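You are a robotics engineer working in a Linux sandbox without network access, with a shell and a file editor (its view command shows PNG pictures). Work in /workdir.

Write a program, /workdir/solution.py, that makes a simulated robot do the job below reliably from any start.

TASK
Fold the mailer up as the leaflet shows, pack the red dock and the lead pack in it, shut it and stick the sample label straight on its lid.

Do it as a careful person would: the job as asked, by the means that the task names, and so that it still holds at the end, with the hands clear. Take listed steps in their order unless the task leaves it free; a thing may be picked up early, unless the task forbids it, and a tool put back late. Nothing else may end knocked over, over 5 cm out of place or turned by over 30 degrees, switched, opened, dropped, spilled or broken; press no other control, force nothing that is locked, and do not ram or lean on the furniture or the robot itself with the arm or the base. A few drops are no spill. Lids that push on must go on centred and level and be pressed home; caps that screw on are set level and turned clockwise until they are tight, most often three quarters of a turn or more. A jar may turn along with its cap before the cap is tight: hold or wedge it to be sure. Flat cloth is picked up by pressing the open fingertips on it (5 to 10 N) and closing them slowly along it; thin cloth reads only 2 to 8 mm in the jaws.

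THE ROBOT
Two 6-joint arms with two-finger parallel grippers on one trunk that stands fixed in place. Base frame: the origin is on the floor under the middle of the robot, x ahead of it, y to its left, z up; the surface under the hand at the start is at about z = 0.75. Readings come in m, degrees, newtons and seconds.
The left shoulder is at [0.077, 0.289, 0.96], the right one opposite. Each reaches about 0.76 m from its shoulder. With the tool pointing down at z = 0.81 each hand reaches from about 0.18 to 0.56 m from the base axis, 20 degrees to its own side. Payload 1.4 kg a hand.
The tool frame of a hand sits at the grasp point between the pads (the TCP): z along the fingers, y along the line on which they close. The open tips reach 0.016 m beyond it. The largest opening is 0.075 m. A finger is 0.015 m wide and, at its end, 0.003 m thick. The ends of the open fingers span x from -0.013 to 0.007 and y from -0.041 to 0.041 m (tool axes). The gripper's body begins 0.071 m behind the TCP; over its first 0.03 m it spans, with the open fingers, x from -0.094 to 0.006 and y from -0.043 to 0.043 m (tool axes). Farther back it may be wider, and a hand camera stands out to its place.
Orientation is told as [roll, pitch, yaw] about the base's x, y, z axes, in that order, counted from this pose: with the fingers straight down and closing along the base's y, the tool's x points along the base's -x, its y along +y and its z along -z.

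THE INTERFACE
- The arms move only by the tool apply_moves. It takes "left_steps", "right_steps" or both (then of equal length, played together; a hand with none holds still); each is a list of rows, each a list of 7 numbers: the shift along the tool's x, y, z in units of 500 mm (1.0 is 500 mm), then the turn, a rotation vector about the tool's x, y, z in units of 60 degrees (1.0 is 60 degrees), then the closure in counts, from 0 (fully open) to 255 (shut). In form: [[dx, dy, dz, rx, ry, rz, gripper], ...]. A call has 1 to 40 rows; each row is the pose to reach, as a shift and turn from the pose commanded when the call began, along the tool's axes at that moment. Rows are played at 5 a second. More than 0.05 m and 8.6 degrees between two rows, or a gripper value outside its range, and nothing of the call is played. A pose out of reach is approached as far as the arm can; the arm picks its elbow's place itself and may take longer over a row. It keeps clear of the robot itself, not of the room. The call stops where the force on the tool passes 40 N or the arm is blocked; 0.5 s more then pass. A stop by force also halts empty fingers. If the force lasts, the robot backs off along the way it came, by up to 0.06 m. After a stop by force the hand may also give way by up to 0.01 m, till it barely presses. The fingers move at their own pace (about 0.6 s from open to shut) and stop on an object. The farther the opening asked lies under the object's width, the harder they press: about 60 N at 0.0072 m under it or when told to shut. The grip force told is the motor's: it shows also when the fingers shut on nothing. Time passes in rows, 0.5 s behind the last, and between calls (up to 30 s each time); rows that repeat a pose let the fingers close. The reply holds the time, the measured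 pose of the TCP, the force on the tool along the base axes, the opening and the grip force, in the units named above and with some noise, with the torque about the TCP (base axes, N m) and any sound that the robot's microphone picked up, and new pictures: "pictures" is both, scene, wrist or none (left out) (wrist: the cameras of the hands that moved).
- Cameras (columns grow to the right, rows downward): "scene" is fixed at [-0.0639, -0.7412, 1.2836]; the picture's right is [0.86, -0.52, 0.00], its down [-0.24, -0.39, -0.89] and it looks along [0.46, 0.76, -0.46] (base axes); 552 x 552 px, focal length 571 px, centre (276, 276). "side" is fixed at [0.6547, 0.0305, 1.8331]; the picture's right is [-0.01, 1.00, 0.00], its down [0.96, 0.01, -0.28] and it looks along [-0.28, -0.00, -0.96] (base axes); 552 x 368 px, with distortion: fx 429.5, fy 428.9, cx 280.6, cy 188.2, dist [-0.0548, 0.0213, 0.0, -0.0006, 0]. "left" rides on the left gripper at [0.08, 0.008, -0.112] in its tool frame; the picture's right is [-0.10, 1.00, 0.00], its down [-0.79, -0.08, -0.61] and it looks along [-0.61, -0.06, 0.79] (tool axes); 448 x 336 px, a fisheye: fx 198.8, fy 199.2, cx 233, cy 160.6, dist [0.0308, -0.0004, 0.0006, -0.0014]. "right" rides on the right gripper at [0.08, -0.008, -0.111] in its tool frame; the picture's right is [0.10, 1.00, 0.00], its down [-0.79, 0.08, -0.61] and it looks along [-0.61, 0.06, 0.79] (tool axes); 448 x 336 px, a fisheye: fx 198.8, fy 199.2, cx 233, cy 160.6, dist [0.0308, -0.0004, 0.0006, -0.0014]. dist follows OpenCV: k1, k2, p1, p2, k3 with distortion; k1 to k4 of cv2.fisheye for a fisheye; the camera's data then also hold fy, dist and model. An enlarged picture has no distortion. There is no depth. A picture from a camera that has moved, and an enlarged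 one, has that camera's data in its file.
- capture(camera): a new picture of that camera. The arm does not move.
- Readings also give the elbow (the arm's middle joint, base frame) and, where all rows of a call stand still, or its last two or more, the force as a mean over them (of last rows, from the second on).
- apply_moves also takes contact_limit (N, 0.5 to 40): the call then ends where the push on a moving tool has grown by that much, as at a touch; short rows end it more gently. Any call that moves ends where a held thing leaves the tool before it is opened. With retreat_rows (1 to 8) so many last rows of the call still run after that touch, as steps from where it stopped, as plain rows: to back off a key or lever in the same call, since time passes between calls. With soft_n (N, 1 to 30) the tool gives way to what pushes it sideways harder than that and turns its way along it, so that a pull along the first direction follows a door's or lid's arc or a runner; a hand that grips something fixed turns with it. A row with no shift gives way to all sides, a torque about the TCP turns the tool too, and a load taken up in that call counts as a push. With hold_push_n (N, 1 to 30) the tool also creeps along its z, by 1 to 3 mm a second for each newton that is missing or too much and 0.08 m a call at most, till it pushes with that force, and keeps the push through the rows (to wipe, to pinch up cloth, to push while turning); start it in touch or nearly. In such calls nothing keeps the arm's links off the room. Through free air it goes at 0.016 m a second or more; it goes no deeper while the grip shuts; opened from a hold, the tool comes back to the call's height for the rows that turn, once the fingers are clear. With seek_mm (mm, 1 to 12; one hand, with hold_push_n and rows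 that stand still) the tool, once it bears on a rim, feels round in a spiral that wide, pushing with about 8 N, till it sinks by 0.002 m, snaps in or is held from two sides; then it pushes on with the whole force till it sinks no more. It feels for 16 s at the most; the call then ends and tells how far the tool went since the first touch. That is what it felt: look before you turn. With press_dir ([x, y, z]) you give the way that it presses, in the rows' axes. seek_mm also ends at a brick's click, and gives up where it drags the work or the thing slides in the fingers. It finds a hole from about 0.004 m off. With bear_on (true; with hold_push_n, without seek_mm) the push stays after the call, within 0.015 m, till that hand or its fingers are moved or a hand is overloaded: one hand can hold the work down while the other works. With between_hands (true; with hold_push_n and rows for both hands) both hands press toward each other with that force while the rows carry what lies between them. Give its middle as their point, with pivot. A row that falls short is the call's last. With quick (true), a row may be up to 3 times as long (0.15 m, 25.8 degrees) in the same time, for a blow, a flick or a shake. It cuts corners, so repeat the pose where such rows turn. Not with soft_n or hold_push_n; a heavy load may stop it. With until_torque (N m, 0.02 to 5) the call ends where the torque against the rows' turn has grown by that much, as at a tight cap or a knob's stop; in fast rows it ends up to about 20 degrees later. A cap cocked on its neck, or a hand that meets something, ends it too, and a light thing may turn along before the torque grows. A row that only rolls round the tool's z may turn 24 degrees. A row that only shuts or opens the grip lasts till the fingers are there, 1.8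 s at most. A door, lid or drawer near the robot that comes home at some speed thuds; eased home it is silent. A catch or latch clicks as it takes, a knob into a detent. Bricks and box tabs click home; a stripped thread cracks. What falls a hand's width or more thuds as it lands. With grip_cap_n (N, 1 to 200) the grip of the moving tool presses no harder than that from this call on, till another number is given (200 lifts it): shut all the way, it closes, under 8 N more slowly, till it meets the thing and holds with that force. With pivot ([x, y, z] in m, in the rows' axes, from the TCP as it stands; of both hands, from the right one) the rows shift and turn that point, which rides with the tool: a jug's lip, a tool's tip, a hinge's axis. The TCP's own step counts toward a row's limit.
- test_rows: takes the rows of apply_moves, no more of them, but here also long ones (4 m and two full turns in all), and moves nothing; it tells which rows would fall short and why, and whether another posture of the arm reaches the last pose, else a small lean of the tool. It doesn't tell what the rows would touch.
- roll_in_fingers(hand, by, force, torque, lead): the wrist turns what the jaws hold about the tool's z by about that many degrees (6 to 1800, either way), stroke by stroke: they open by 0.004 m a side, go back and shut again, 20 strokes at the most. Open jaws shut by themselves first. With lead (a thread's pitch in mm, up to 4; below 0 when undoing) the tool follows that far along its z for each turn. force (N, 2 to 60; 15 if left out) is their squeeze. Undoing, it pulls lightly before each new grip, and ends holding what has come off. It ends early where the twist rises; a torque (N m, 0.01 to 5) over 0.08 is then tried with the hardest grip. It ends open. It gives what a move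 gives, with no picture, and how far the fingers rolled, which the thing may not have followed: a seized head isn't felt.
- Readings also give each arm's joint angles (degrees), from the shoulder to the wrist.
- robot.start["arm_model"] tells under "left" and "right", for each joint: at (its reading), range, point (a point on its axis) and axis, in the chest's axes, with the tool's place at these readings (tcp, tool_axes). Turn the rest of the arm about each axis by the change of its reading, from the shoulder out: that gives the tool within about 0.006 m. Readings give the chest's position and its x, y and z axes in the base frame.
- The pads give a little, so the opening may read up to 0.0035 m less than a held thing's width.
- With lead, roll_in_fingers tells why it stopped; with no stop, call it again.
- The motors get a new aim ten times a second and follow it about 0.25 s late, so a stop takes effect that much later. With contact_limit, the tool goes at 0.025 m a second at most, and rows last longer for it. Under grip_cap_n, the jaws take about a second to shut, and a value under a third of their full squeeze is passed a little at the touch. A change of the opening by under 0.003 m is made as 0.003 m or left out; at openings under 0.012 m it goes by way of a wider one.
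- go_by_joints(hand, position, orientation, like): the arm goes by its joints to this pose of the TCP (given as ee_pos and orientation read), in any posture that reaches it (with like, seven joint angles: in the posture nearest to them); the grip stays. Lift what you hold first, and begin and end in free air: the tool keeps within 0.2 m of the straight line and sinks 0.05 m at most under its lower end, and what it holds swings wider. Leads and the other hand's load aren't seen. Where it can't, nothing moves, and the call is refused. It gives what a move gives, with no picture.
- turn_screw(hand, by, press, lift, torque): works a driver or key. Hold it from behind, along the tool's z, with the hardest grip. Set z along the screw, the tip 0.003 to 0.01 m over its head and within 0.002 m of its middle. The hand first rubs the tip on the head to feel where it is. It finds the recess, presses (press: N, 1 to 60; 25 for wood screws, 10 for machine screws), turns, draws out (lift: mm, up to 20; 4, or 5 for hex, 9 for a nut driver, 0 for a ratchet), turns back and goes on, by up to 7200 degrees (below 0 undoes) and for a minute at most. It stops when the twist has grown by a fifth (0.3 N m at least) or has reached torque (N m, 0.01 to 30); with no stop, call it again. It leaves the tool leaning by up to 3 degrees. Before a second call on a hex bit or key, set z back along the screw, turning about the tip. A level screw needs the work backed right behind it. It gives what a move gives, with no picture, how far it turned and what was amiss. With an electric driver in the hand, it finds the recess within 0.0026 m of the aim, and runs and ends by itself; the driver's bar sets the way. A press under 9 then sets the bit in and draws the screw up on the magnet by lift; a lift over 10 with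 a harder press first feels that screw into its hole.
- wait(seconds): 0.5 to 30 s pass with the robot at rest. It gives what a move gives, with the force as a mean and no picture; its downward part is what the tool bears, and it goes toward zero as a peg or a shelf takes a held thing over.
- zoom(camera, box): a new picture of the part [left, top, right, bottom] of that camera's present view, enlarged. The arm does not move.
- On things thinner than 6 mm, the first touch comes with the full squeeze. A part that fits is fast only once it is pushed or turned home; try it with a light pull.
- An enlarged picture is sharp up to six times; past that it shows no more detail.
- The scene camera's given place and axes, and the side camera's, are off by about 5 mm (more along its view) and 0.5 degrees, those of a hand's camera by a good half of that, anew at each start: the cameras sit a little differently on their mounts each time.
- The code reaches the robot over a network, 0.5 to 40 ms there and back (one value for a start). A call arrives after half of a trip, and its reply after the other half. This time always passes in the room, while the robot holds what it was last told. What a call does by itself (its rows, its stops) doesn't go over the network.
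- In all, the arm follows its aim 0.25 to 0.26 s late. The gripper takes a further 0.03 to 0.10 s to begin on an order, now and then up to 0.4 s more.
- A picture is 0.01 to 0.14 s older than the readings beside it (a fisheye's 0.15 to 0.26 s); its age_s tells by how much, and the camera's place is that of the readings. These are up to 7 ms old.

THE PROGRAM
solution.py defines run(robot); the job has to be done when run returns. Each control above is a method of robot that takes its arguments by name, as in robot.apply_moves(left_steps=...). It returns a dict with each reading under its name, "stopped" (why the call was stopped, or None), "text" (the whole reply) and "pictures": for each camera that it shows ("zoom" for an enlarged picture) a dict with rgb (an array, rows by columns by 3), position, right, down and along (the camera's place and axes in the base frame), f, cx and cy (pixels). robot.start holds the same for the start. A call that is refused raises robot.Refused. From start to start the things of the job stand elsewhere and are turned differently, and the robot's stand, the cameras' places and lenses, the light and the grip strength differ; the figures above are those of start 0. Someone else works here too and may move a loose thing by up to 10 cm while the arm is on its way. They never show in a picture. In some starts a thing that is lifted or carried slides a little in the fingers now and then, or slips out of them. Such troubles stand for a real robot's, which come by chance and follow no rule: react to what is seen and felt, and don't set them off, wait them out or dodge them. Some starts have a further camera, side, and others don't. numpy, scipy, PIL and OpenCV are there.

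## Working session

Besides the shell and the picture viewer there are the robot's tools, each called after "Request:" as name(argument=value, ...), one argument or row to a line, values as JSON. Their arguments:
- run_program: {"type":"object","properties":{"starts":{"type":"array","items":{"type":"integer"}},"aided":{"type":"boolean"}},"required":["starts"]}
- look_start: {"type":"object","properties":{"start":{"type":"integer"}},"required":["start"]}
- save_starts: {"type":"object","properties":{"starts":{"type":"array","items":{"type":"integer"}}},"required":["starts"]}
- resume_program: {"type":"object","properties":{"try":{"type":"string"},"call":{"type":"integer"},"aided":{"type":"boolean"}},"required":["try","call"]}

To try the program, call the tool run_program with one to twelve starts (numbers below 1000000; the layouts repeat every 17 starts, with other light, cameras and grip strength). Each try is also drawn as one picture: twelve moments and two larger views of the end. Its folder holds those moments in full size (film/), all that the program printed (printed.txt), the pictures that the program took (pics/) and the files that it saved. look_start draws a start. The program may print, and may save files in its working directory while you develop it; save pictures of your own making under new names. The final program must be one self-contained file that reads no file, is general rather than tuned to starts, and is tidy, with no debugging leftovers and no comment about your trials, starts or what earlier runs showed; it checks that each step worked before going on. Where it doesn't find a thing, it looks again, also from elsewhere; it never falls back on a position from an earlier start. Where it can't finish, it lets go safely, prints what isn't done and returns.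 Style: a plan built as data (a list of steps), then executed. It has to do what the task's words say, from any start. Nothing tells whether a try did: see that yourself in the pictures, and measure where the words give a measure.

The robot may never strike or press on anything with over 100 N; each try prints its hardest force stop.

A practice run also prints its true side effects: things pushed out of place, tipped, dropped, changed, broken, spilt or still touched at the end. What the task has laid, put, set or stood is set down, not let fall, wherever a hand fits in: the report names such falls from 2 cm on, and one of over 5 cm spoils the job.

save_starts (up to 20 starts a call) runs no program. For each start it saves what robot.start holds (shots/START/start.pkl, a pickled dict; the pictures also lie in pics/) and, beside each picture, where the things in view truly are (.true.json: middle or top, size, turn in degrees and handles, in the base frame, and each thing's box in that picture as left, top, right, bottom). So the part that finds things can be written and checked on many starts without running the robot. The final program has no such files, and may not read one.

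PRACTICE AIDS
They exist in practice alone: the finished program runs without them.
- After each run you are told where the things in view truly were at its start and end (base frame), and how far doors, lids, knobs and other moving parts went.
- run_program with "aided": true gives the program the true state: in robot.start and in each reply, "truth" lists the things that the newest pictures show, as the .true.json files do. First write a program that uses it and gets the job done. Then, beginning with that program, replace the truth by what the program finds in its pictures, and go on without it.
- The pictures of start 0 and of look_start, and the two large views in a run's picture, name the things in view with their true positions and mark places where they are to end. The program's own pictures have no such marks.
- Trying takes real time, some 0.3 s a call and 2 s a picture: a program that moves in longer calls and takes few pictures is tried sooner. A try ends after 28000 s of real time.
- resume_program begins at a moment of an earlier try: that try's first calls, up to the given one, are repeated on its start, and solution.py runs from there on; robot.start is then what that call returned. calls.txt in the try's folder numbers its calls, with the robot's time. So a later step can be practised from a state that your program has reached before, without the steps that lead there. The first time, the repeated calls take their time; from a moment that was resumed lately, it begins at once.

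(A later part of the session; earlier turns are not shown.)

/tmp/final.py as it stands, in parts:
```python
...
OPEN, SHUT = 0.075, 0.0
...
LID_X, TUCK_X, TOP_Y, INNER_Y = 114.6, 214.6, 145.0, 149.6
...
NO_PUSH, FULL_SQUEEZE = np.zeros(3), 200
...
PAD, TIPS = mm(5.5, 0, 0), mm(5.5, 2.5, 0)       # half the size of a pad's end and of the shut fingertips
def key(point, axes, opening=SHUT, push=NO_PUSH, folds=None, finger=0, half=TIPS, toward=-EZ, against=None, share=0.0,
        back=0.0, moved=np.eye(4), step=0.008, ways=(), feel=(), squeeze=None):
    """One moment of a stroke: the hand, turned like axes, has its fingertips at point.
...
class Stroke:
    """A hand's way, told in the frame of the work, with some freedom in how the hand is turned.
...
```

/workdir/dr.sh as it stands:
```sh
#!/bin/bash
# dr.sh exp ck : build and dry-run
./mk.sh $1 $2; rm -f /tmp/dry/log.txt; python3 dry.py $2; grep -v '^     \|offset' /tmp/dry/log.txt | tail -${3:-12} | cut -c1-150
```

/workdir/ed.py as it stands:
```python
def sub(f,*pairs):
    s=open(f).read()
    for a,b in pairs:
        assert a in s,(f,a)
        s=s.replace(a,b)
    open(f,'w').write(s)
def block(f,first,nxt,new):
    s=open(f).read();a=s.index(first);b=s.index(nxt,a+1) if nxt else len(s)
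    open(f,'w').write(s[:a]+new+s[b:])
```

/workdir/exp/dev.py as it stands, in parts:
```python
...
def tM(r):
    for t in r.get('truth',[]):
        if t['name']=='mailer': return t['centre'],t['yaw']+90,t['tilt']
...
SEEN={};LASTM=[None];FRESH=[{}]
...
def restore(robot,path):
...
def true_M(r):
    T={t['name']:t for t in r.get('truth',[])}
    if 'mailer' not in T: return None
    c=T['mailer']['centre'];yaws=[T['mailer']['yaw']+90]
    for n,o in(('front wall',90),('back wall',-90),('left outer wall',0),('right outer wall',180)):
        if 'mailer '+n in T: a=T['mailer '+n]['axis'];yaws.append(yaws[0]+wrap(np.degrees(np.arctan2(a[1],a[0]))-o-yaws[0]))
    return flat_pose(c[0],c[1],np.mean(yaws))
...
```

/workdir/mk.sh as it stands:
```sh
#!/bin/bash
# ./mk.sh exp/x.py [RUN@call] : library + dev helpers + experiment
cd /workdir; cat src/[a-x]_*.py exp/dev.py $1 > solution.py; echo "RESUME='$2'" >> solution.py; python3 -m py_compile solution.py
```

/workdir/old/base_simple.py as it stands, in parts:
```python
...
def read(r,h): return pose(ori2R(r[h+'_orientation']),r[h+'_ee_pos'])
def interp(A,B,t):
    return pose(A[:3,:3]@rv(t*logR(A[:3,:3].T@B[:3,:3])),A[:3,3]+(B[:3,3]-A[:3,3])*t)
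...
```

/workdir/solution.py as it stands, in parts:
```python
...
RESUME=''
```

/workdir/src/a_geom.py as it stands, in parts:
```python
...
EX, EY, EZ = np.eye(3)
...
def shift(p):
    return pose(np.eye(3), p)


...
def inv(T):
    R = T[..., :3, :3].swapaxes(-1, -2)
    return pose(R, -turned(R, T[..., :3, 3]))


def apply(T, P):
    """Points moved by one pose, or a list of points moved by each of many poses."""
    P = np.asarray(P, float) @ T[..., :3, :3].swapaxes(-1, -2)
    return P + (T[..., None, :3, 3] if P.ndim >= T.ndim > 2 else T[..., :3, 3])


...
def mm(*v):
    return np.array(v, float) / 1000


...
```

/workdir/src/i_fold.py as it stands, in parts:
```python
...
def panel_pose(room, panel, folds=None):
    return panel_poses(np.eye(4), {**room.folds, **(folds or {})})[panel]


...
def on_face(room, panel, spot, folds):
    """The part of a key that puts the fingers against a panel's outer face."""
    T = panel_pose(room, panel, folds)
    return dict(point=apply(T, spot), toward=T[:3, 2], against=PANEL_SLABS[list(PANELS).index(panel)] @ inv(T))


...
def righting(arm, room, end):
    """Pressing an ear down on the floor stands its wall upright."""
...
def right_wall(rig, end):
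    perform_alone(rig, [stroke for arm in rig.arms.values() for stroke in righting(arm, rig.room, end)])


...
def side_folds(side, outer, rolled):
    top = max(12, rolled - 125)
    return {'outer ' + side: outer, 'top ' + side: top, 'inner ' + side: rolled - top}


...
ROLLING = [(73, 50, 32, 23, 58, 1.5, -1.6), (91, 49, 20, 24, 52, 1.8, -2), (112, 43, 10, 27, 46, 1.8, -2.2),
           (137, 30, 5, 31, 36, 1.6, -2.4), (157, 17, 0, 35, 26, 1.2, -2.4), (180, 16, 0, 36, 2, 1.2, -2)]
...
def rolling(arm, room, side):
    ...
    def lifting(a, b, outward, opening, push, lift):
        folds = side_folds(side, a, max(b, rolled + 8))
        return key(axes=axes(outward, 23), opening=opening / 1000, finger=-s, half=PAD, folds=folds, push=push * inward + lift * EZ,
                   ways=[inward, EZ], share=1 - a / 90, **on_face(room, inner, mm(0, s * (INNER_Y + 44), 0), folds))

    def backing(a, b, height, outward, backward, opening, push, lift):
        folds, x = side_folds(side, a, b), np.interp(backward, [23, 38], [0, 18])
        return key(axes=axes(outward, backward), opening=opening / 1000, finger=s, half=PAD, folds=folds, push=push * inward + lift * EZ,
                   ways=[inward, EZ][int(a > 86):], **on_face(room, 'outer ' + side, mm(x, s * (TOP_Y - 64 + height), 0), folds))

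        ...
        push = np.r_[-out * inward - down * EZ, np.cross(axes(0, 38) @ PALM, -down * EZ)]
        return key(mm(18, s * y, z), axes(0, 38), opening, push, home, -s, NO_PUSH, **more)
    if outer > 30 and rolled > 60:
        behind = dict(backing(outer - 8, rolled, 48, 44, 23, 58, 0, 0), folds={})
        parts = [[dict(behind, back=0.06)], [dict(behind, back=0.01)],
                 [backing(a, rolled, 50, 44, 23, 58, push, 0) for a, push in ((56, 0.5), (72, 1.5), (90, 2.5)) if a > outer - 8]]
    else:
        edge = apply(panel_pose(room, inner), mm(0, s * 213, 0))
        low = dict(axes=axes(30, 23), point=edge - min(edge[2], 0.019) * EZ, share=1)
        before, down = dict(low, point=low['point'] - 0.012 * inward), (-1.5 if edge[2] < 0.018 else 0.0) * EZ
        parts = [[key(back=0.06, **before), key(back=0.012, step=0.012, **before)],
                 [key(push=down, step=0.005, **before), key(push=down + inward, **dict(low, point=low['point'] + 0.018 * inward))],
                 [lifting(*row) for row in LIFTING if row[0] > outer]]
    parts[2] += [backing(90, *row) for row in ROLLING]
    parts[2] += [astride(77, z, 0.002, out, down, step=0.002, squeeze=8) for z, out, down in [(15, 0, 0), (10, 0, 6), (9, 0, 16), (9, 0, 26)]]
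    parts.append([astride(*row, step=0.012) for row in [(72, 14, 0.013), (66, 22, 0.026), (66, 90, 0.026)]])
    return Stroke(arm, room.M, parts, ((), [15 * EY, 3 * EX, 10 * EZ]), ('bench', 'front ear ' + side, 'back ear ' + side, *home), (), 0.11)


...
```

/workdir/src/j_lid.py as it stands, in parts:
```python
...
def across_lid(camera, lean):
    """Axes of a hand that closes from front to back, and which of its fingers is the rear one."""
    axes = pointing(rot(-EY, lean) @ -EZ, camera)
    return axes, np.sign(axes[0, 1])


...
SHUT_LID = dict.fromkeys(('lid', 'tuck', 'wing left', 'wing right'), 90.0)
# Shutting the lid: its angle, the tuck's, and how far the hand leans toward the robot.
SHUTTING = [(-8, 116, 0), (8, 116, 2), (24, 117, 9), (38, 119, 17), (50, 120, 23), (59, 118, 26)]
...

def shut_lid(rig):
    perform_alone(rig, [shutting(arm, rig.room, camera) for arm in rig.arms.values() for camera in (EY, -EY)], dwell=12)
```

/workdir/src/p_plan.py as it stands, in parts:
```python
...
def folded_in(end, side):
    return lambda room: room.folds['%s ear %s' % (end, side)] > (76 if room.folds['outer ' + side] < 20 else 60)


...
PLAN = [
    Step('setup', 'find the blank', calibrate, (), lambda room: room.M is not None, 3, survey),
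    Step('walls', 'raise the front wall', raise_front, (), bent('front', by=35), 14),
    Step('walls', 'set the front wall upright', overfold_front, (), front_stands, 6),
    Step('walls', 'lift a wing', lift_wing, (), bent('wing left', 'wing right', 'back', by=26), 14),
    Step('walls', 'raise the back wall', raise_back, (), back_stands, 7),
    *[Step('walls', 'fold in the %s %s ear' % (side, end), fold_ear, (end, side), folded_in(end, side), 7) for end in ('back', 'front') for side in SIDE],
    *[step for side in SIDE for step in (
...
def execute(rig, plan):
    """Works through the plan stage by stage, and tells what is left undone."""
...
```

```bash
cd /workdir && cat > /tmp/e.py <<'EOF'
from ed import *
sub('src/p_plan.py',("    return lambda room: room.folds['%s ear %s' % (end, side)] > (76 if room.folds['outer ' + side] < 20 else 60)",
'''    """An ear that stands out over its flap holds it down, unless the walls can still give way."""
    def done(room):
        least = 83 if room.clicked and room.tried['fold in the %s %s ear' % (side, end)] < 5 else 76
        return room.folds['%s ear %s' % (end, side)] > (least if room.folds['outer ' + side] < 20 else 60)
    return done'''),("folded_in(end, side), 7)","folded_in(end, side), 9)"))
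sub('src/i_fold.py',("righting(arm, rig.room, end)])","righting(arm, rig.room, end)], dwell=8)"),
("        folds = side_folds(side, a, max(b, rolled + 8))\n","        folds, r = side_folds(side, a, max(b, rolled + 22)), np.interp(rolled, [35, 60], [44, 32])\n"),
("mm(0, s * (INNER_Y + 44), 0)","mm(0, s * (INNER_Y + r), 0)"),
("edge - min(edge[2], 0.019) * EZ","edge - min(edge[2], max(0.019, edge[2] / 2)) * EZ"),
("    parts[2] += [backing(90, *row) for row in ROLLING]\n","""    firm = np.interp(max(room.folds['front'], room.folds['back']), [78, 85], [0.3, 1])      # only upright walls stop the outer wall
    parts[2] += [backing(90, *row, firm * push, lift) for *row, push, lift in ROLLING]
"""))
block('src/j_lid.py','# Shutting the lid','def shut_lid','''# Shutting the lid: its angle, how far the hand leans toward the robot, and how far it lags behind the lid's arc (mm).
SHUTTING = [(12, 0, 0), (24, 4, 1), (38, 17, 4), (50, 29, 8), (57, 35, 11), (62, 37, 12)]


def shutting(arm, room, camera):
    """The open jaws ride on the lid's front corner: one fingertip keeps the tuck in against the wings, the other finger brings the lid down.

    Lagging keeps the corner deep between the fingers. A lid that lies too low for the tuck to pass the wall is first led back up."""
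    lid, tuck = room.folds['lid'], room.folds['tuck']
    angles, leans, lags = np.array(SHUTTING).T

    def lagging(a, t):
        moved = shift(mm(np.interp(a, angles, lags) - np.interp(min(lid, 38), angles, lags), 0, 0))
        return dict(moved=moved, folds={'lid': a, 'tuck': t, 'floor': moved})

    def astride(a, t, opening=None, **more):
        folds, (axes, rear) = {'lid': a, 'tuck': t}, across_lid(camera, np.interp(a, angles, leans))
        face, across = on_face(room, 'tuck', mm(TUCK_X + 38, arm.s * 20, 0), folds), rear * axes[:, 1]
        T = panel_pose(room, 'lid', folds)
        to_corner = apply(T, mm(TUCK_X, 0, 0)) - face['point']
        span = to_corner @ across if a < 0 else to_corner @ T[:3, 2] / (across @ T[:3, 2])
        return key(axes=axes, opening=opening or min(span, OPEN), finger=-rear, half=PAD, **face, **more)

    def on_lid(a, lean, opening, push, **more):
        axes, rear = across_lid(camera, lean)
        point = apply(panel_pose(room, 'lid', {'lid': a}), mm(186, arm.s * 20, 0))
        return key(point, axes, opening, -push * EZ, finger=rear, half=NO_PUSH, **lagging(a, np.interp(a, [65, 90], [108, 90])), **more)
    first = min(lid, 38)
    work = [astride(first, 108, 0.052, **lagging(first, 108))]
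    work += [astride(a, 114, ways=[EX, EZ], **lagging(a, 114)) for a in (first, *angles[angles > first + 4])]
    work += [on_lid(69, 20, 0.052, 2, step=0.003), on_lid(76, 14, OPEN, 2, step=0.004), on_lid(83, 14, OPEN, 2)]
    work += [on_lid(90, 14, OPEN, push, step=0.004) for push in (5, 12)]
    parts = ([astride(lid, tuck - 12, 0.06, back=back) for back in (0.04, 0.008)], [astride(lid, tuck + 4, 0.06)], work,
             [on_lid(90, 14, OPEN, 0), dict(on_lid(90, 14, OPEN, 0, back=0.12, step=0.016), folds={'lid': 45, 'tuck': 88})])
    stroke = Stroke(arm, room.M, parts, ([-12 * arm.s * EX], ()), ('lid', 'tuck', 'front'), [mm(0, 8, 0)], 0.06)
    stroke.x[0] = 1.6
    return stroke


''')
open('exp/s1.py','w').write('''
ERR=mm(0,0,0)
def main(robot):
    rig=restore(robot,RESUME)[0];TMAX[0]=1800
    _s=Stroke.sight
    def sight(self,rig):
        _s(self,rig);self.frame=self.frame@shift(ERR)
    Stroke.sight=sight
    global ang
    def ang(rig,*names):
        M=true_M(rig.reply)
        if not names: return '' if M is None else '%s %s'%(((inv(rig.room.M)@M)[:2,3]*1e3).round(),tM(rig.reply)[2])
        return '/'.join('%.0f'%SEEN.get(n,-99) for n in names[:2])
    execute(rig,[s._replace(tries=1) for s in PLAN if s.name=='shut the lid'])
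    print(open('log.txt').read().replace('  ',' ')[:1100])
''')
EOF
PYTHONPATH=. python3 /tmp/e.py; ./dr.sh exp/s1.py 089_start86@627 | cut -c1-100 | tail -5;  grep -c . /tmp/dry/log.txt; head -18 /tmp/dry/log.txt | tr -s ' '; for r in 089_start75@572; do ./dr.sh exp/s1.py $r | grep plan; done; ./mk.sh exp/s1.py 089_start86@627
```

```text
dry ok, t=24 
## shut the lid
   plan right 0.02 [ 1.7 -0.2]
== @646 t24 q0.00/0 back=90 BEL=90 BER=90 front=90 FEL=90 FER=90 IL=90 IR=90 lid=90 OL=90 OR=90 TL=9
15
## shut the lid
 plan right 0.02 [ 1.7 -0.2]
 3 @629 [-1. 1. 0.] [] -99/-99 [9, 108] w 52 52
 4 @630 [-1. 1. 0.] [0. 0.] -99/-99 [9, 114] w 36 36
 5 @631 [-1. 1. 0.] [-0.1 0.1] -99/-99 [24, 114] w 38 38
 6 @632 [-1. 1. 0.] [-0.3 0.1] -99/-99 [38, 114] w 38 38
 7 @633 [-1. 0. -0.] [-0.5 0.2] -99/-99 [50, 114] w 38 38
 8 @634 [-1. 0. -0.] [-0.7 0.2] -99/-99 [57, 114] w 39 39
 9 @635 [-1. 0. -0.] [-0.9 0.2] -99/-99 [62, 114] w 40 40
 10 @636 [ 1. -0. 1.] [] -99/-99 [69, 105] w 52 52
 11 @637 [ 1. -1. -0.] [] -99/-99 [76, 100] w 75 75
 12 @638 [-0. 0. -1.] [] -99/-99 [83, 95] w 75 75
 13 @639 [-1. 0. -1.] [] -99/-99 [90, 90] w 75 75
 14 @640 [-1. 0. -1.] [] -99/-99 [90, 90] w 75 75
== @646 t24 q0.00/0 back=90 BEL=90 BER=90 front=90 FEL=90 FER=90 IL=90 IR=90 lid=90 OL=90 OR=90 TL=90 TR=90 tuck=88 WL=99 WR=97 M 416 29 -29
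   plan left 0.08 [ 1.3 -0. ]
```

Request:
resume_program(
  try="089_start86",
  call=627,
  aided=true,
)

```text
start 86: the program ran to its end; ended at 1107 s after 21 calls; force stops 0; side effects: none; picture: runs/092_start86/film.png
truly, at the start (base frame, m): mailer middle [0.475, 0.033, 0.751], turned -146.0 degrees; red dock middle [0.435, -0.323, 0.778], turned 87.0 degrees; mailer inside top [0.477, 0.03, 0.752], turned -146.0 degrees; lead pack middle [0.342, -0.313, 0.764], turned 81.0 degrees; sample label middle [0.56, 0.38, 0.825], turned -138.0 degrees; sample tray middle [0.39, -0.318, 0.756], turned 84.0 degrees; dustpan middle [0.181, 0.803, 0.88], turned -12.0 degrees; label feeder middle [0.589, 0.348, 0.787], turned -138.0 degrees
truly, at the end (base frame, m): mailer middle [0.352, 0.039, 0.751], turned -103.0 degrees; red dock middle [0.364, 0.063, 0.776], turned 78.0 degrees; mailer inside top [0.356, 0.038, 0.752], turned -103.0 degrees; lead pack middle [0.361, 0.015, 0.762], turned 79.0 degrees; sample label middle [0.56, 0.38, 0.825], turned -138.0 degrees; mailer right lid wing middle [0.339, -0.03, 0.843], turned to 94.9 degrees (shut 90.0, open 0.0); mailer right wall top middle [0.335, -0.038, 0.815], turned to 91.2 degrees (shut 90.0, open 0.0); mailer left lid wing middle [0.37, 0.106, 0.843], turned to 98.2 degrees (shut 90.0, open 0.0); mailer right back ear middle [0.363, -0.044, 0.781], turned to 89.5 degrees (shut 90.0, open 0.0); mailer right outer wall middle [0.334, -0.04, 0.783], turned to 89.6 degrees (shut 90.0, open 0.0); mailer left wall top middle [0.369, 0.116, 0.815], turned to 94.7 degrees (shut 90.0, open 0.0); mailer right inner wall middle [0.335, -0.035, 0.784], turned to 88.2 degrees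 (shut 90.0, open 0.0); mailer right front ear middle [0.307, -0.031, 0.782], turned to 89.4 degrees (shut 90.0, open 0.0); mailer lid middle [0.374, 0.034, 0.856], turned to 34.4 degrees (shut 90.0, open 0.0); mailer left back ear middle [0.397, 0.11, 0.781], turned to 89.5 degrees (shut 90.0, open 0.0); mailer left outer wall middle [0.37, 0.118, 0.783], turned to 89.6 degrees (shut 90.0, open 0.0)
truly, parts that move: mailer right inner wall turns from 90 (shut) to 0 (open) degrees: -0 at the start, -0.1 to 140 on the way, 88.2 at the end; mailer front wall turns from 90 (shut) to 0 (open) degrees: 0 at the start, 0 to 160.7 on the way, 84.2 at the end; mailer right lid wing turns from 90 (shut) to 0 (open) degrees: 0 at the start, 0 to 167.3 on the way, 94.9 at the end; mailer right front ear turns from 90 (shut) to 0 (open) degrees: -0 at the start, -69 to 153.3 on the way, 89.4 at the end; mailer right back ear turns from 90 (shut) to 0 (open) degrees: 0 at the start, -23.3 to 153.8 on the way, 89.5 at the end; mailer right wall top turns from 90 (shut) to 0 (open) degrees: -0 at the start, -1.5 to 91.5 on the way, 91.2 at the end; mailer left front ear turns from 90 (shut) to 0 (open) degrees: -0 at the start, -69 to 145.8 on the way, 89.5 at the end; mailer right outer wall turns from 90 (shut) to 0 (open) degrees: -0 at the start, -0 to 90.4 on the way, 89.6 at the end
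Stopped: no try to shut the lid worked. Not done: shut the lid.
## shut the lid
  plan right 0.02 [ 1.7 -0.2]
  near 0.58 [-2.5 0.9 0.2] [-0.7 0.2 -0.5]
   3 @632 [2. 3. 4.] [] 12/114 [9, 108] [-6. 7.] 0 w 51 52
   4 @633 [2. 3. 2.] [0. 0.] 16/114 [9, 114] [-6. 7.] 2 w 36 36
   5 @634 [3. 2. 1.] [0.2 0.4] 28/114 [24, 114] [-6. 7.] 0 w 36 38
   6 @635 [4. 1. 1.] [0.5 0.5] 43/114 [38, 114] [-6. 7.] 0 w 36 38
   7 @636 [-2. -3. -6.] [1.1 0.5] 50/114 [50, 114] [ 1. 10.] 0 w 36 38
   8 @637 [-1. -4. -3.] [ 1.2 -0.7] 59/114 [57, 114] [ 6. 10.] 0 w 37 39
   9 @638 [-1. -4. -2.] [ 1.2 -1.3] 64/114 [62, 114] [ 6. 10.] 0 w 40 40
   10 @639 [-9. 3. 4.] [] 70/103 [69, 105] [ 4. 10.] 0 w 52 52
   11 @640 [-18.  2. -3.] [] 64/103 [76, 100] [-4. 7.] 5 w 75 75
   12 @641 [-20.  3. -11.] [] 64/103 [83, 95] [-4. 7.] 5 w 75 75
   13 @642 [-20.  3. -15.] [] 72/100 [90, 90] [-5. 7.] 5 w 74 75
== @648 t1107 q0.62/2 back=90 BEL=90 BER=90 front=90(84?) FEL=90 FER=90 IL=90(84?) IR=90 lid=34 OL=90 OR=90 TL=90(95) TR=90 tuck=85(100?) WL=97 WR=92(95) M 361 25 -13
GIVEN UP no try to shut the lid worked
```

```bash
cd /workdir && cat > /tmp/e.py <<'EOF'
from ed import *
sub('src/j_lid.py',("[on_lid(69, 20, 0.052, 2, step=0.003), on_lid(76, 14, OPEN, 2, step=0.004), on_lid(83, 14, OPEN, 2)]","[on_lid(66, 12, 0.04, 1.5, step=0.003), on_lid(73, 10, OPEN, 2, step=0.004), on_lid(82, 12, OPEN, 2)]"))
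sub('exp/s1.py',("ERR=mm(0,0,0)","ERR=mm(-3,0,-5)"))
EOF
PYTHONPATH=. python3 /tmp/e.py; ./mk.sh exp/s1.py 089_start86@627
```

```text
(no output)
```

Request:
resume_program(
  try="089_start86",
  call=627,
  aided=true,
)

```text
start 86: the program ran to its end; ended at 1111 s after 25 calls; force stops 0; side effects: none; picture: runs/093_start86/film.png
truly, at the start (base frame, m): mailer middle [0.475, 0.033, 0.751], turned -146.0 degrees; red dock middle [0.435, -0.323, 0.778], turned 87.0 degrees; mailer inside top [0.477, 0.03, 0.752], turned -146.0 degrees; lead pack middle [0.342, -0.313, 0.764], turned 81.0 degrees; sample label middle [0.56, 0.38, 0.825], turned -138.0 degrees; sample tray middle [0.39, -0.318, 0.756], turned 84.0 degrees; dustpan middle [0.181, 0.803, 0.88], turned -12.0 degrees; label feeder middle [0.589, 0.348, 0.787], turned -138.0 degrees
truly, at the end (base frame, m): mailer middle [0.423, 0.035, 0.751], turned -118.0 degrees; red dock middle [0.437, 0.057, 0.776], turned 63.0 degrees; lead pack middle [0.42, 0.011, 0.762], turned 64.0 degrees; sample label middle [0.56, 0.38, 0.825], turned -138.0 degrees; mailer right wall top middle [0.386, -0.035, 0.815], turned to 91.2 degrees (shut 90.0, open 0.0); mailer right outer wall middle [0.385, -0.037, 0.783], turned to 89.6 degrees (shut 90.0, open 0.0); mailer right lid wing middle [0.39, -0.028, 0.79], turned to 94.9 degrees (shut 90.0, open 0.0); mailer right inner wall middle [0.388, -0.033, 0.784], turned to 88.2 degrees (shut 90.0, open 0.0); mailer lid middle [0.423, 0.035, 0.814], turned to 90.7 degrees (shut 90.0, open 0.0); mailer left wall top middle [0.459, 0.104, 0.815], turned to 94.8 degrees (shut 90.0, open 0.0); mailer back wall middle [0.467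, 0.011, 0.783], turned to 90.9 degrees (shut 90.0, open 0.0); mailer tuck flap middle [0.379, 0.058, 0.783], turned to 89.0 degrees (shut 90.0, open 0.0); mailer left lid wing middle [0.455, 0.096, 0.79], turned to 98.3 degrees (shut 90.0, open 0.0); mailer front wall middle [0.377, 0.058, 0.783], turned to 89.4 degrees (shut 90.0, open 0.0); mailer left inner wall middle [0.458, 0.102, 0.783], turned to 84.5 degrees (shut 90.0, open 0.0); mailer left outer wall middle [0.46, 0.106, 0.783], turned to 89.6 degrees (shut 90.0, open 0.0)
truly, parts that move: mailer right lid wing turns from 90 (shut) to 0 (open) degrees: 94.9 at the start, 94.9 to 94.9 on the way, 94.9 at the end; mailer right wall top turns from 90 (shut) to 0 (open) degrees: 91.2 at the start, 91.2 to 91.2 on the way, 91.2 at the end; mailer left lid wing turns from 90 (shut) to 0 (open) degrees: 98.4 at the start, 98.3 to 98.4 on the way, 98.3 at the end; mailer left wall top turns from 90 (shut) to 0 (open) degrees: 94.9 at the start, 94.8 to 94.9 on the way, 94.8 at the end; mailer right outer wall turns from 90 (shut) to 0 (open) degrees: 89.6 at the start, 89.6 to 89.6 on the way, 89.6 at the end; mailer right inner wall turns from 90 (shut) to 0 (open) degrees: 88.1 at the start, 88.1 to 88.2 on the way, 88.2 at the end; mailer left front ear turns from 90 (shut) to 0 (open) degrees: 89.5 at the start, 89.5 to 89.5 on the way, 89.5 at the end; mailer left outer wall turns from 90 (shut) to 0 (open) degrees: 89.6 at the start, 89.6 to 89.6 on the way, 89.6 at the end
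## shut the lid
  plan right 0.02 [ 1.7 -0.2]
  near 0.58 [-2.4 0.9 0. ] [-0.6 0.3 -0.4]
   3 @632 [2. 4. 3.] [] 15/114 [9, 108] [-6. 7.] 1 w 51 52
   4 @633 [0. 3. 2.] [0. 0.] 19/114 [9, 114] [1. 8.] 0 w 36 36
   5 @634 [-0. 2. 2.] [0. 0.5] 35/113 [24, 114] [1. 8.] 0 w 36 38
   6 @635 [1. 0. 2.] [-0.1 1. ] 48/112 [38, 114] [1. 8.] 0 w 36 38
   7 @636 [ 0. -3. -6.] [-0.1 1.5] 53/114 [50, 114] [1. 8.] 0 w 36 38
   8 @637 [-0. -5. -5.] [0.4 0.1] 61/114 [57, 114] [3. 8.] 0 w 37 39
   9 @638 [-0. -5. -2.] [ 0.8 -0.9] 68/112 [62, 114] [5. 8.] 0 w 41 40
   10 @639 [-5. 2. 5.] [] 75/102 [66, 107] [5. 8.] 0 w 38 40
   11 @640 [-5. 2. 1.] [] 79/99 [73, 102] [3. 8.] 0 w 75 75
   12 @641 [-5. 2. 1.] [] 88/92 [82, 96] [3. 8.] 0 w 75 75
   13 @642 [-5. 2. -4.] [] 91/89 [90, 90] [3. 8.] 0 w 75 75
   14 @643 [-6. 3. -2.] [] 91/88 [90, 90] [3. 8.] 0 w 75 75
== @649 t1109 q0.68/1 back=90 BEL=90 BER=90 front=90 FEL=90 FER=90 IL=90(84) IR=90 lid=90 OL=90 OR=90 TL=90(95) TR=90 tuck=90 WL=90(98) WR=90(95) M 425 22 -29
  find dock 3.8
```

```bash
cd /workdir && sed -i 's/^ERR=.*/ERR=mm(0,0,6)/' exp/s1.py; ./mk.sh exp/s1.py 089_start86@627
```

```text
(no output)
```

Request:
resume_program(
  try="089_start86",
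  call=627,
  aided=true,
)

```text
start 86: the program ran to its end; ended at 1111 s after 26 calls; force stops 0; side effects: none; picture: runs/094_start86/film.png
truly, at the start (base frame, m): mailer middle [0.475, 0.033, 0.751], turned -146.0 degrees; red dock middle [0.435, -0.323, 0.778], turned 87.0 degrees; mailer inside top [0.477, 0.03, 0.752], turned -146.0 degrees; lead pack middle [0.342, -0.313, 0.764], turned 81.0 degrees; sample label middle [0.56, 0.38, 0.825], turned -138.0 degrees; sample tray middle [0.39, -0.318, 0.756], turned 84.0 degrees; dustpan middle [0.181, 0.803, 0.88], turned -12.0 degrees; label feeder middle [0.589, 0.348, 0.787], turned -138.0 degrees
truly, at the end (base frame, m): mailer middle [0.419, 0.034, 0.751], turned -117.0 degrees; red dock middle [0.435, 0.056, 0.776], turned 64.0 degrees; lead pack middle [0.419, 0.009, 0.762], turned 65.0 degrees; sample label middle [0.56, 0.38, 0.825], turned -138.0 degrees; mailer right wall top middle [0.383, -0.036, 0.815], turned to 91.2 degrees (shut 90.0, open 0.0); mailer right outer wall middle [0.382, -0.038, 0.783], turned to 89.6 degrees (shut 90.0, open 0.0); mailer right lid wing middle [0.388, -0.029, 0.789], turned to 94.9 degrees (shut 90.0, open 0.0); mailer right inner wall middle [0.385, -0.034, 0.784], turned to 88.1 degrees (shut 90.0, open 0.0); mailer lid middle [0.419, 0.034, 0.813], turned to 91.2 degrees (shut 90.0, open 0.0); mailer left wall top middle [0.455, 0.104, 0.815], turned to 94.8 degrees (shut 90.0, open 0.0); mailer back wall middle [0.464, 0.011, 0.783], turned to 91.1 degrees (shut 90.0, open 0.0); mailer left lid wing middle [0.451, 0.095, 0.789], turned to 98.3 degrees (shut 90.0, open 0.0); mailer tuck flap middle [0.375, 0.056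, 0.782], turned to 88.4 degrees (shut 90.0, open 0.0); mailer front wall middle [0.373, 0.057, 0.783], turned to 89.3 degrees (shut 90.0, open 0.0); mailer left inner wall middle [0.453, 0.102, 0.783], turned to 84.5 degrees (shut 90.0, open 0.0); mailer left outer wall middle [0.456, 0.106, 0.783], turned to 89.6 degrees (shut 90.0, open 0.0)
truly, parts that move: mailer right lid wing turns from 90 (shut) to 0 (open) degrees: 94.9 at the start, 94.9 to 94.9 on the way, 94.9 at the end; mailer right wall top turns from 90 (shut) to 0 (open) degrees: 91.2 at the start, 91.2 to 91.2 on the way, 91.2 at the end; mailer left lid wing turns from 90 (shut) to 0 (open) degrees: 98.4 at the start, 98.3 to 98.4 on the way, 98.3 at the end; mailer left wall top turns from 90 (shut) to 0 (open) degrees: 94.9 at the start, 94.8 to 94.9 on the way, 94.8 at the end; mailer right outer wall turns from 90 (shut) to 0 (open) degrees: 89.6 at the start, 89.6 to 89.6 on the way, 89.6 at the end; mailer right inner wall turns from 90 (shut) to 0 (open) degrees: 88.1 at the start, 88.1 to 88.1 on the way, 88.1 at the end; mailer left front ear turns from 90 (shut) to 0 (open) degrees: 89.5 at the start, 89.5 to 89.5 on the way, 89.5 at the end; mailer left outer wall turns from 90 (shut) to 0 (open) degrees: 89.6 at the start, 89.6 to 89.6 on the way, 89.6 at the end
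## shut the lid
  plan right 0.02 [ 1.7 -0.2]
  near 0.63 [-2.4 1.  0.1] [-0.5 0.2 -0.5]
   3 @633 [-1. 1. -3.] [] 9/96 [9, 108] [-6. 7.] 0 w 51 52
   4 @634 [-0. 1. 3.] [0. 0.] 11/112 [9, 114] [-6. 7.] 0 w 36 36
   5 @635 [1. 1. 3.] [-0.1 0.7] 24/114 [24, 114] [-6. 7.] 0 w 36 38
   6 @636 [ 3. -1. 0.] [-0.  1.3] 36/114 [38, 114] [-6. 7.] 0 w 36 38
   7 @637 [ 1. -5. -8.] [0.3 1.2] 43/114 [50, 114] [-4. 7.] 0 w 36 38
   8 @638 [-1. -3. -2.] [ 1.1 -0.6] 54/114 [57, 114] [3. 7.] 0 w 38 39
   9 @639 [ 1. -3. -3.] [ 1.1 -1. ] 60/114 [62, 114] [3. 7.] 0 w 38 40
   10 @640 [-5. 2. 4.] [] 64/106 [66, 107] [4. 6.] 0 w 38 40
   11 @641 [-7. 3. 2.] [] 67/106 [73, 102] [0. 5.] 0 w 75 75
   12 @642 [-5. 3. 2.] [] 78/100 [82, 96] [0. 5.] 0 w 75 75
   13 @643 [-3. 4. 6.] [] 91/89 [90, 90] [0. 5.] 0 w 75 75
   14 @644 [-3. 5. 8.] [] 91/89 [90, 90] [0. 5.] 0 w 75 75
== @650 t1109 q0.72/1 back=90 BEL=90 BER=90 front=90 FEL=90 FER=90 IL=90(84) IR=90 lid=90 OL=90 OR=90 TL=90(95) TR=90 tuck=90 WL=90(98) WR=90(95) M 420 21 -28
  find dock 3.8
```

```bash
cd /workdir && sed -i 's/^ERR=.*/ERR=mm(0,0,0)/' exp/s1.py; sed -i 's/on_lid(66, 12/on_lid(67, 12/;s/on_lid(73, 10/on_lid(75, 10/;s/on_lid(82, 12/on_lid(83, 12/' src/j_lid.py; ./mk.sh exp/s1.py 089_start86@660
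```

```text
(no output)
```

Request:
resume_program(
  try="089_start86",
  call=660,
  aided=true,
)

```text
start 86: the program ran to its end; ended at 1108 s after 0 calls; force stops 0; side effects: none; picture: runs/095_start86/film.png
truly, at the start (base frame, m): mailer middle [0.475, 0.033, 0.751], turned -146.0 degrees; red dock middle [0.435, -0.323, 0.778], turned 87.0 degrees; mailer inside top [0.477, 0.03, 0.752], turned -146.0 degrees; lead pack middle [0.342, -0.313, 0.764], turned 81.0 degrees; sample label middle [0.56, 0.38, 0.825], turned -138.0 degrees; sample tray middle [0.39, -0.318, 0.756], turned 84.0 degrees; dustpan middle [0.181, 0.803, 0.88], turned -12.0 degrees; label feeder middle [0.589, 0.348, 0.787], turned -138.0 degrees
truly, at the end (base frame, m): mailer middle [0.426, 0.032, 0.751], turned -112.0 degrees; red dock middle [0.441, 0.053, 0.776], turned 71.0 degrees; lead pack middle [0.431, 0.006, 0.762], turned 70.0 degrees; sample label middle [0.56, 0.38, 0.825], turned -138.0 degrees; mailer right lid wing middle [0.395, -0.032, 0.825], turned to 94.9 degrees (shut 90.0, open 0.0); mailer right wall top middle [0.397, -0.042, 0.815], turned to 91.2 degrees (shut 90.0, open 0.0); mailer left lid wing middle [0.447, 0.098, 0.825], turned to 98.3 degrees (shut 90.0, open 0.0); mailer left wall top middle [0.455, 0.105, 0.815], turned to 94.8 degrees (shut 90.0, open 0.0); mailer right outer wall middle [0.396, -0.044, 0.783], turned to 89.6 degrees (shut 90.0, open 0.0); mailer right inner wall middle [0.398, -0.039, 0.784], turned to 88.1 degrees (shut 90.0, open 0.0); mailer left outer wall middle [0.456, 0.107, 0.783], turned to 89.6 degrees (shut 90.0, open 0.0); mailer left inner wall middle [0.454, 0.102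, 0.783], turned to 84.5 degrees (shut 90.0, open 0.0); mailer tuck flap middle [0.375, 0.052, 0.856], turned to 70.4 degrees (shut 90.0, open 0.0); mailer lid middle [0.435, 0.028, 0.844], turned to 53.3 degrees (shut 90.0, open 0.0); mailer front wall middle [0.379, 0.05, 0.783], turned to 90.9 degrees (shut 90.0, open 0.0); mailer back wall middle [0.473, 0.013, 0.783], turned to 91.2 degrees (shut 90.0, open 0.0)
truly, parts that move: mailer right lid wing turns from 90 (shut) to 0 (open) degrees: 94.9 at the start, 94.9 to 94.9 on the way, 94.9 at the end; mailer right wall top turns from 90 (shut) to 0 (open) degrees: 91.2 at the start, 91.2 to 91.2 on the way, 91.2 at the end; mailer left lid wing turns from 90 (shut) to 0 (open) degrees: 98.4 at the start, 98.3 to 98.4 on the way, 98.3 at the end; mailer left wall top turns from 90 (shut) to 0 (open) degrees: 94.9 at the start, 94.8 to 94.9 on the way, 94.8 at the end; mailer right outer wall turns from 90 (shut) to 0 (open) degrees: 89.6 at the start, 89.6 to 89.6 on the way, 89.6 at the end; mailer right inner wall turns from 90 (shut) to 0 (open) degrees: 88.1 at the start, 88.1 to 88.1 on the way, 88.1 at the end; mailer left front ear turns from 90 (shut) to 0 (open) degrees: 89.5 at the start, 89.5 to 89.5 on the way, 89.5 at the end; mailer left outer wall turns from 90 (shut) to 0 (open) degrees: 89.6 at the start, 89.6 to 89.6 on the way, 89.6 at the end
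Stopped: no try to shut the lid worked. Not done: shut the lid.
GIVEN UP no try to shut the lid worked
```

```bash
cd /workdir && ls && cat exp/s1.py && cat mk.sh && wc -l src/*.py
```

```text
__pycache__
dr.sh
dry.py
ears.py
ed.py
ends.py
exp
film.py
final.py
last.sh
lids.py
mk.sh
mont.py
old
pics
rolls.py
runs
shots
solution.py
src
st.py
start0
sum.sh
unused.py
v

ERR=mm(0,0,0)
def main(robot):
    rig=restore(robot,RESUME)[0];TMAX[0]=1800
    _s=Stroke.sight
    def sight(self,rig):
        _s(self,rig);self.frame=self.frame@shift(ERR)
    Stroke.sight=sight
    global ang
    def ang(rig,*names):
        M=true_M(rig.reply)
        if not names: return '' if M is None else '%s %s'%(((inv(rig.room.M)@M)[:2,3]*1e3).round(),tM(rig.reply)[2])
        return '/'.join('%.0f'%SEEN.get(n,-99) for n in names[:2])
    execute(rig,[s._replace(tries=1) for s in PLAN if s.name=='shut the lid'])
    print(open('log.txt').read().replace('  ',' ')[:1100])
#!/bin/bash
# ./mk.sh exp/x.py [RUN@call] : library + dev helpers + experiment
cd /workdir; cat src/[a-x]_*.py exp/dev.py $1 > solution.py; echo "RESUME='$2'" >> solution.py; python3 -m py_compile solution.py
   129 src/a_geom.py
   107 src/b_kin.py
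    78 src/c_cam.py
   136 src/d_blank.py
    90 src/e_room.py
   285 src/f_rig.py
   107 src/g_acalib.py
   312 src/g_track.py
   210 src/g_zsurvey.py
   184 src/h_stroke.py
   486 src/i_fold.py
   109 src/j_lid.py
   133 src/k_pack.py
   187 src/l_label.py
   135 src/p_plan.py
  2688 total
```

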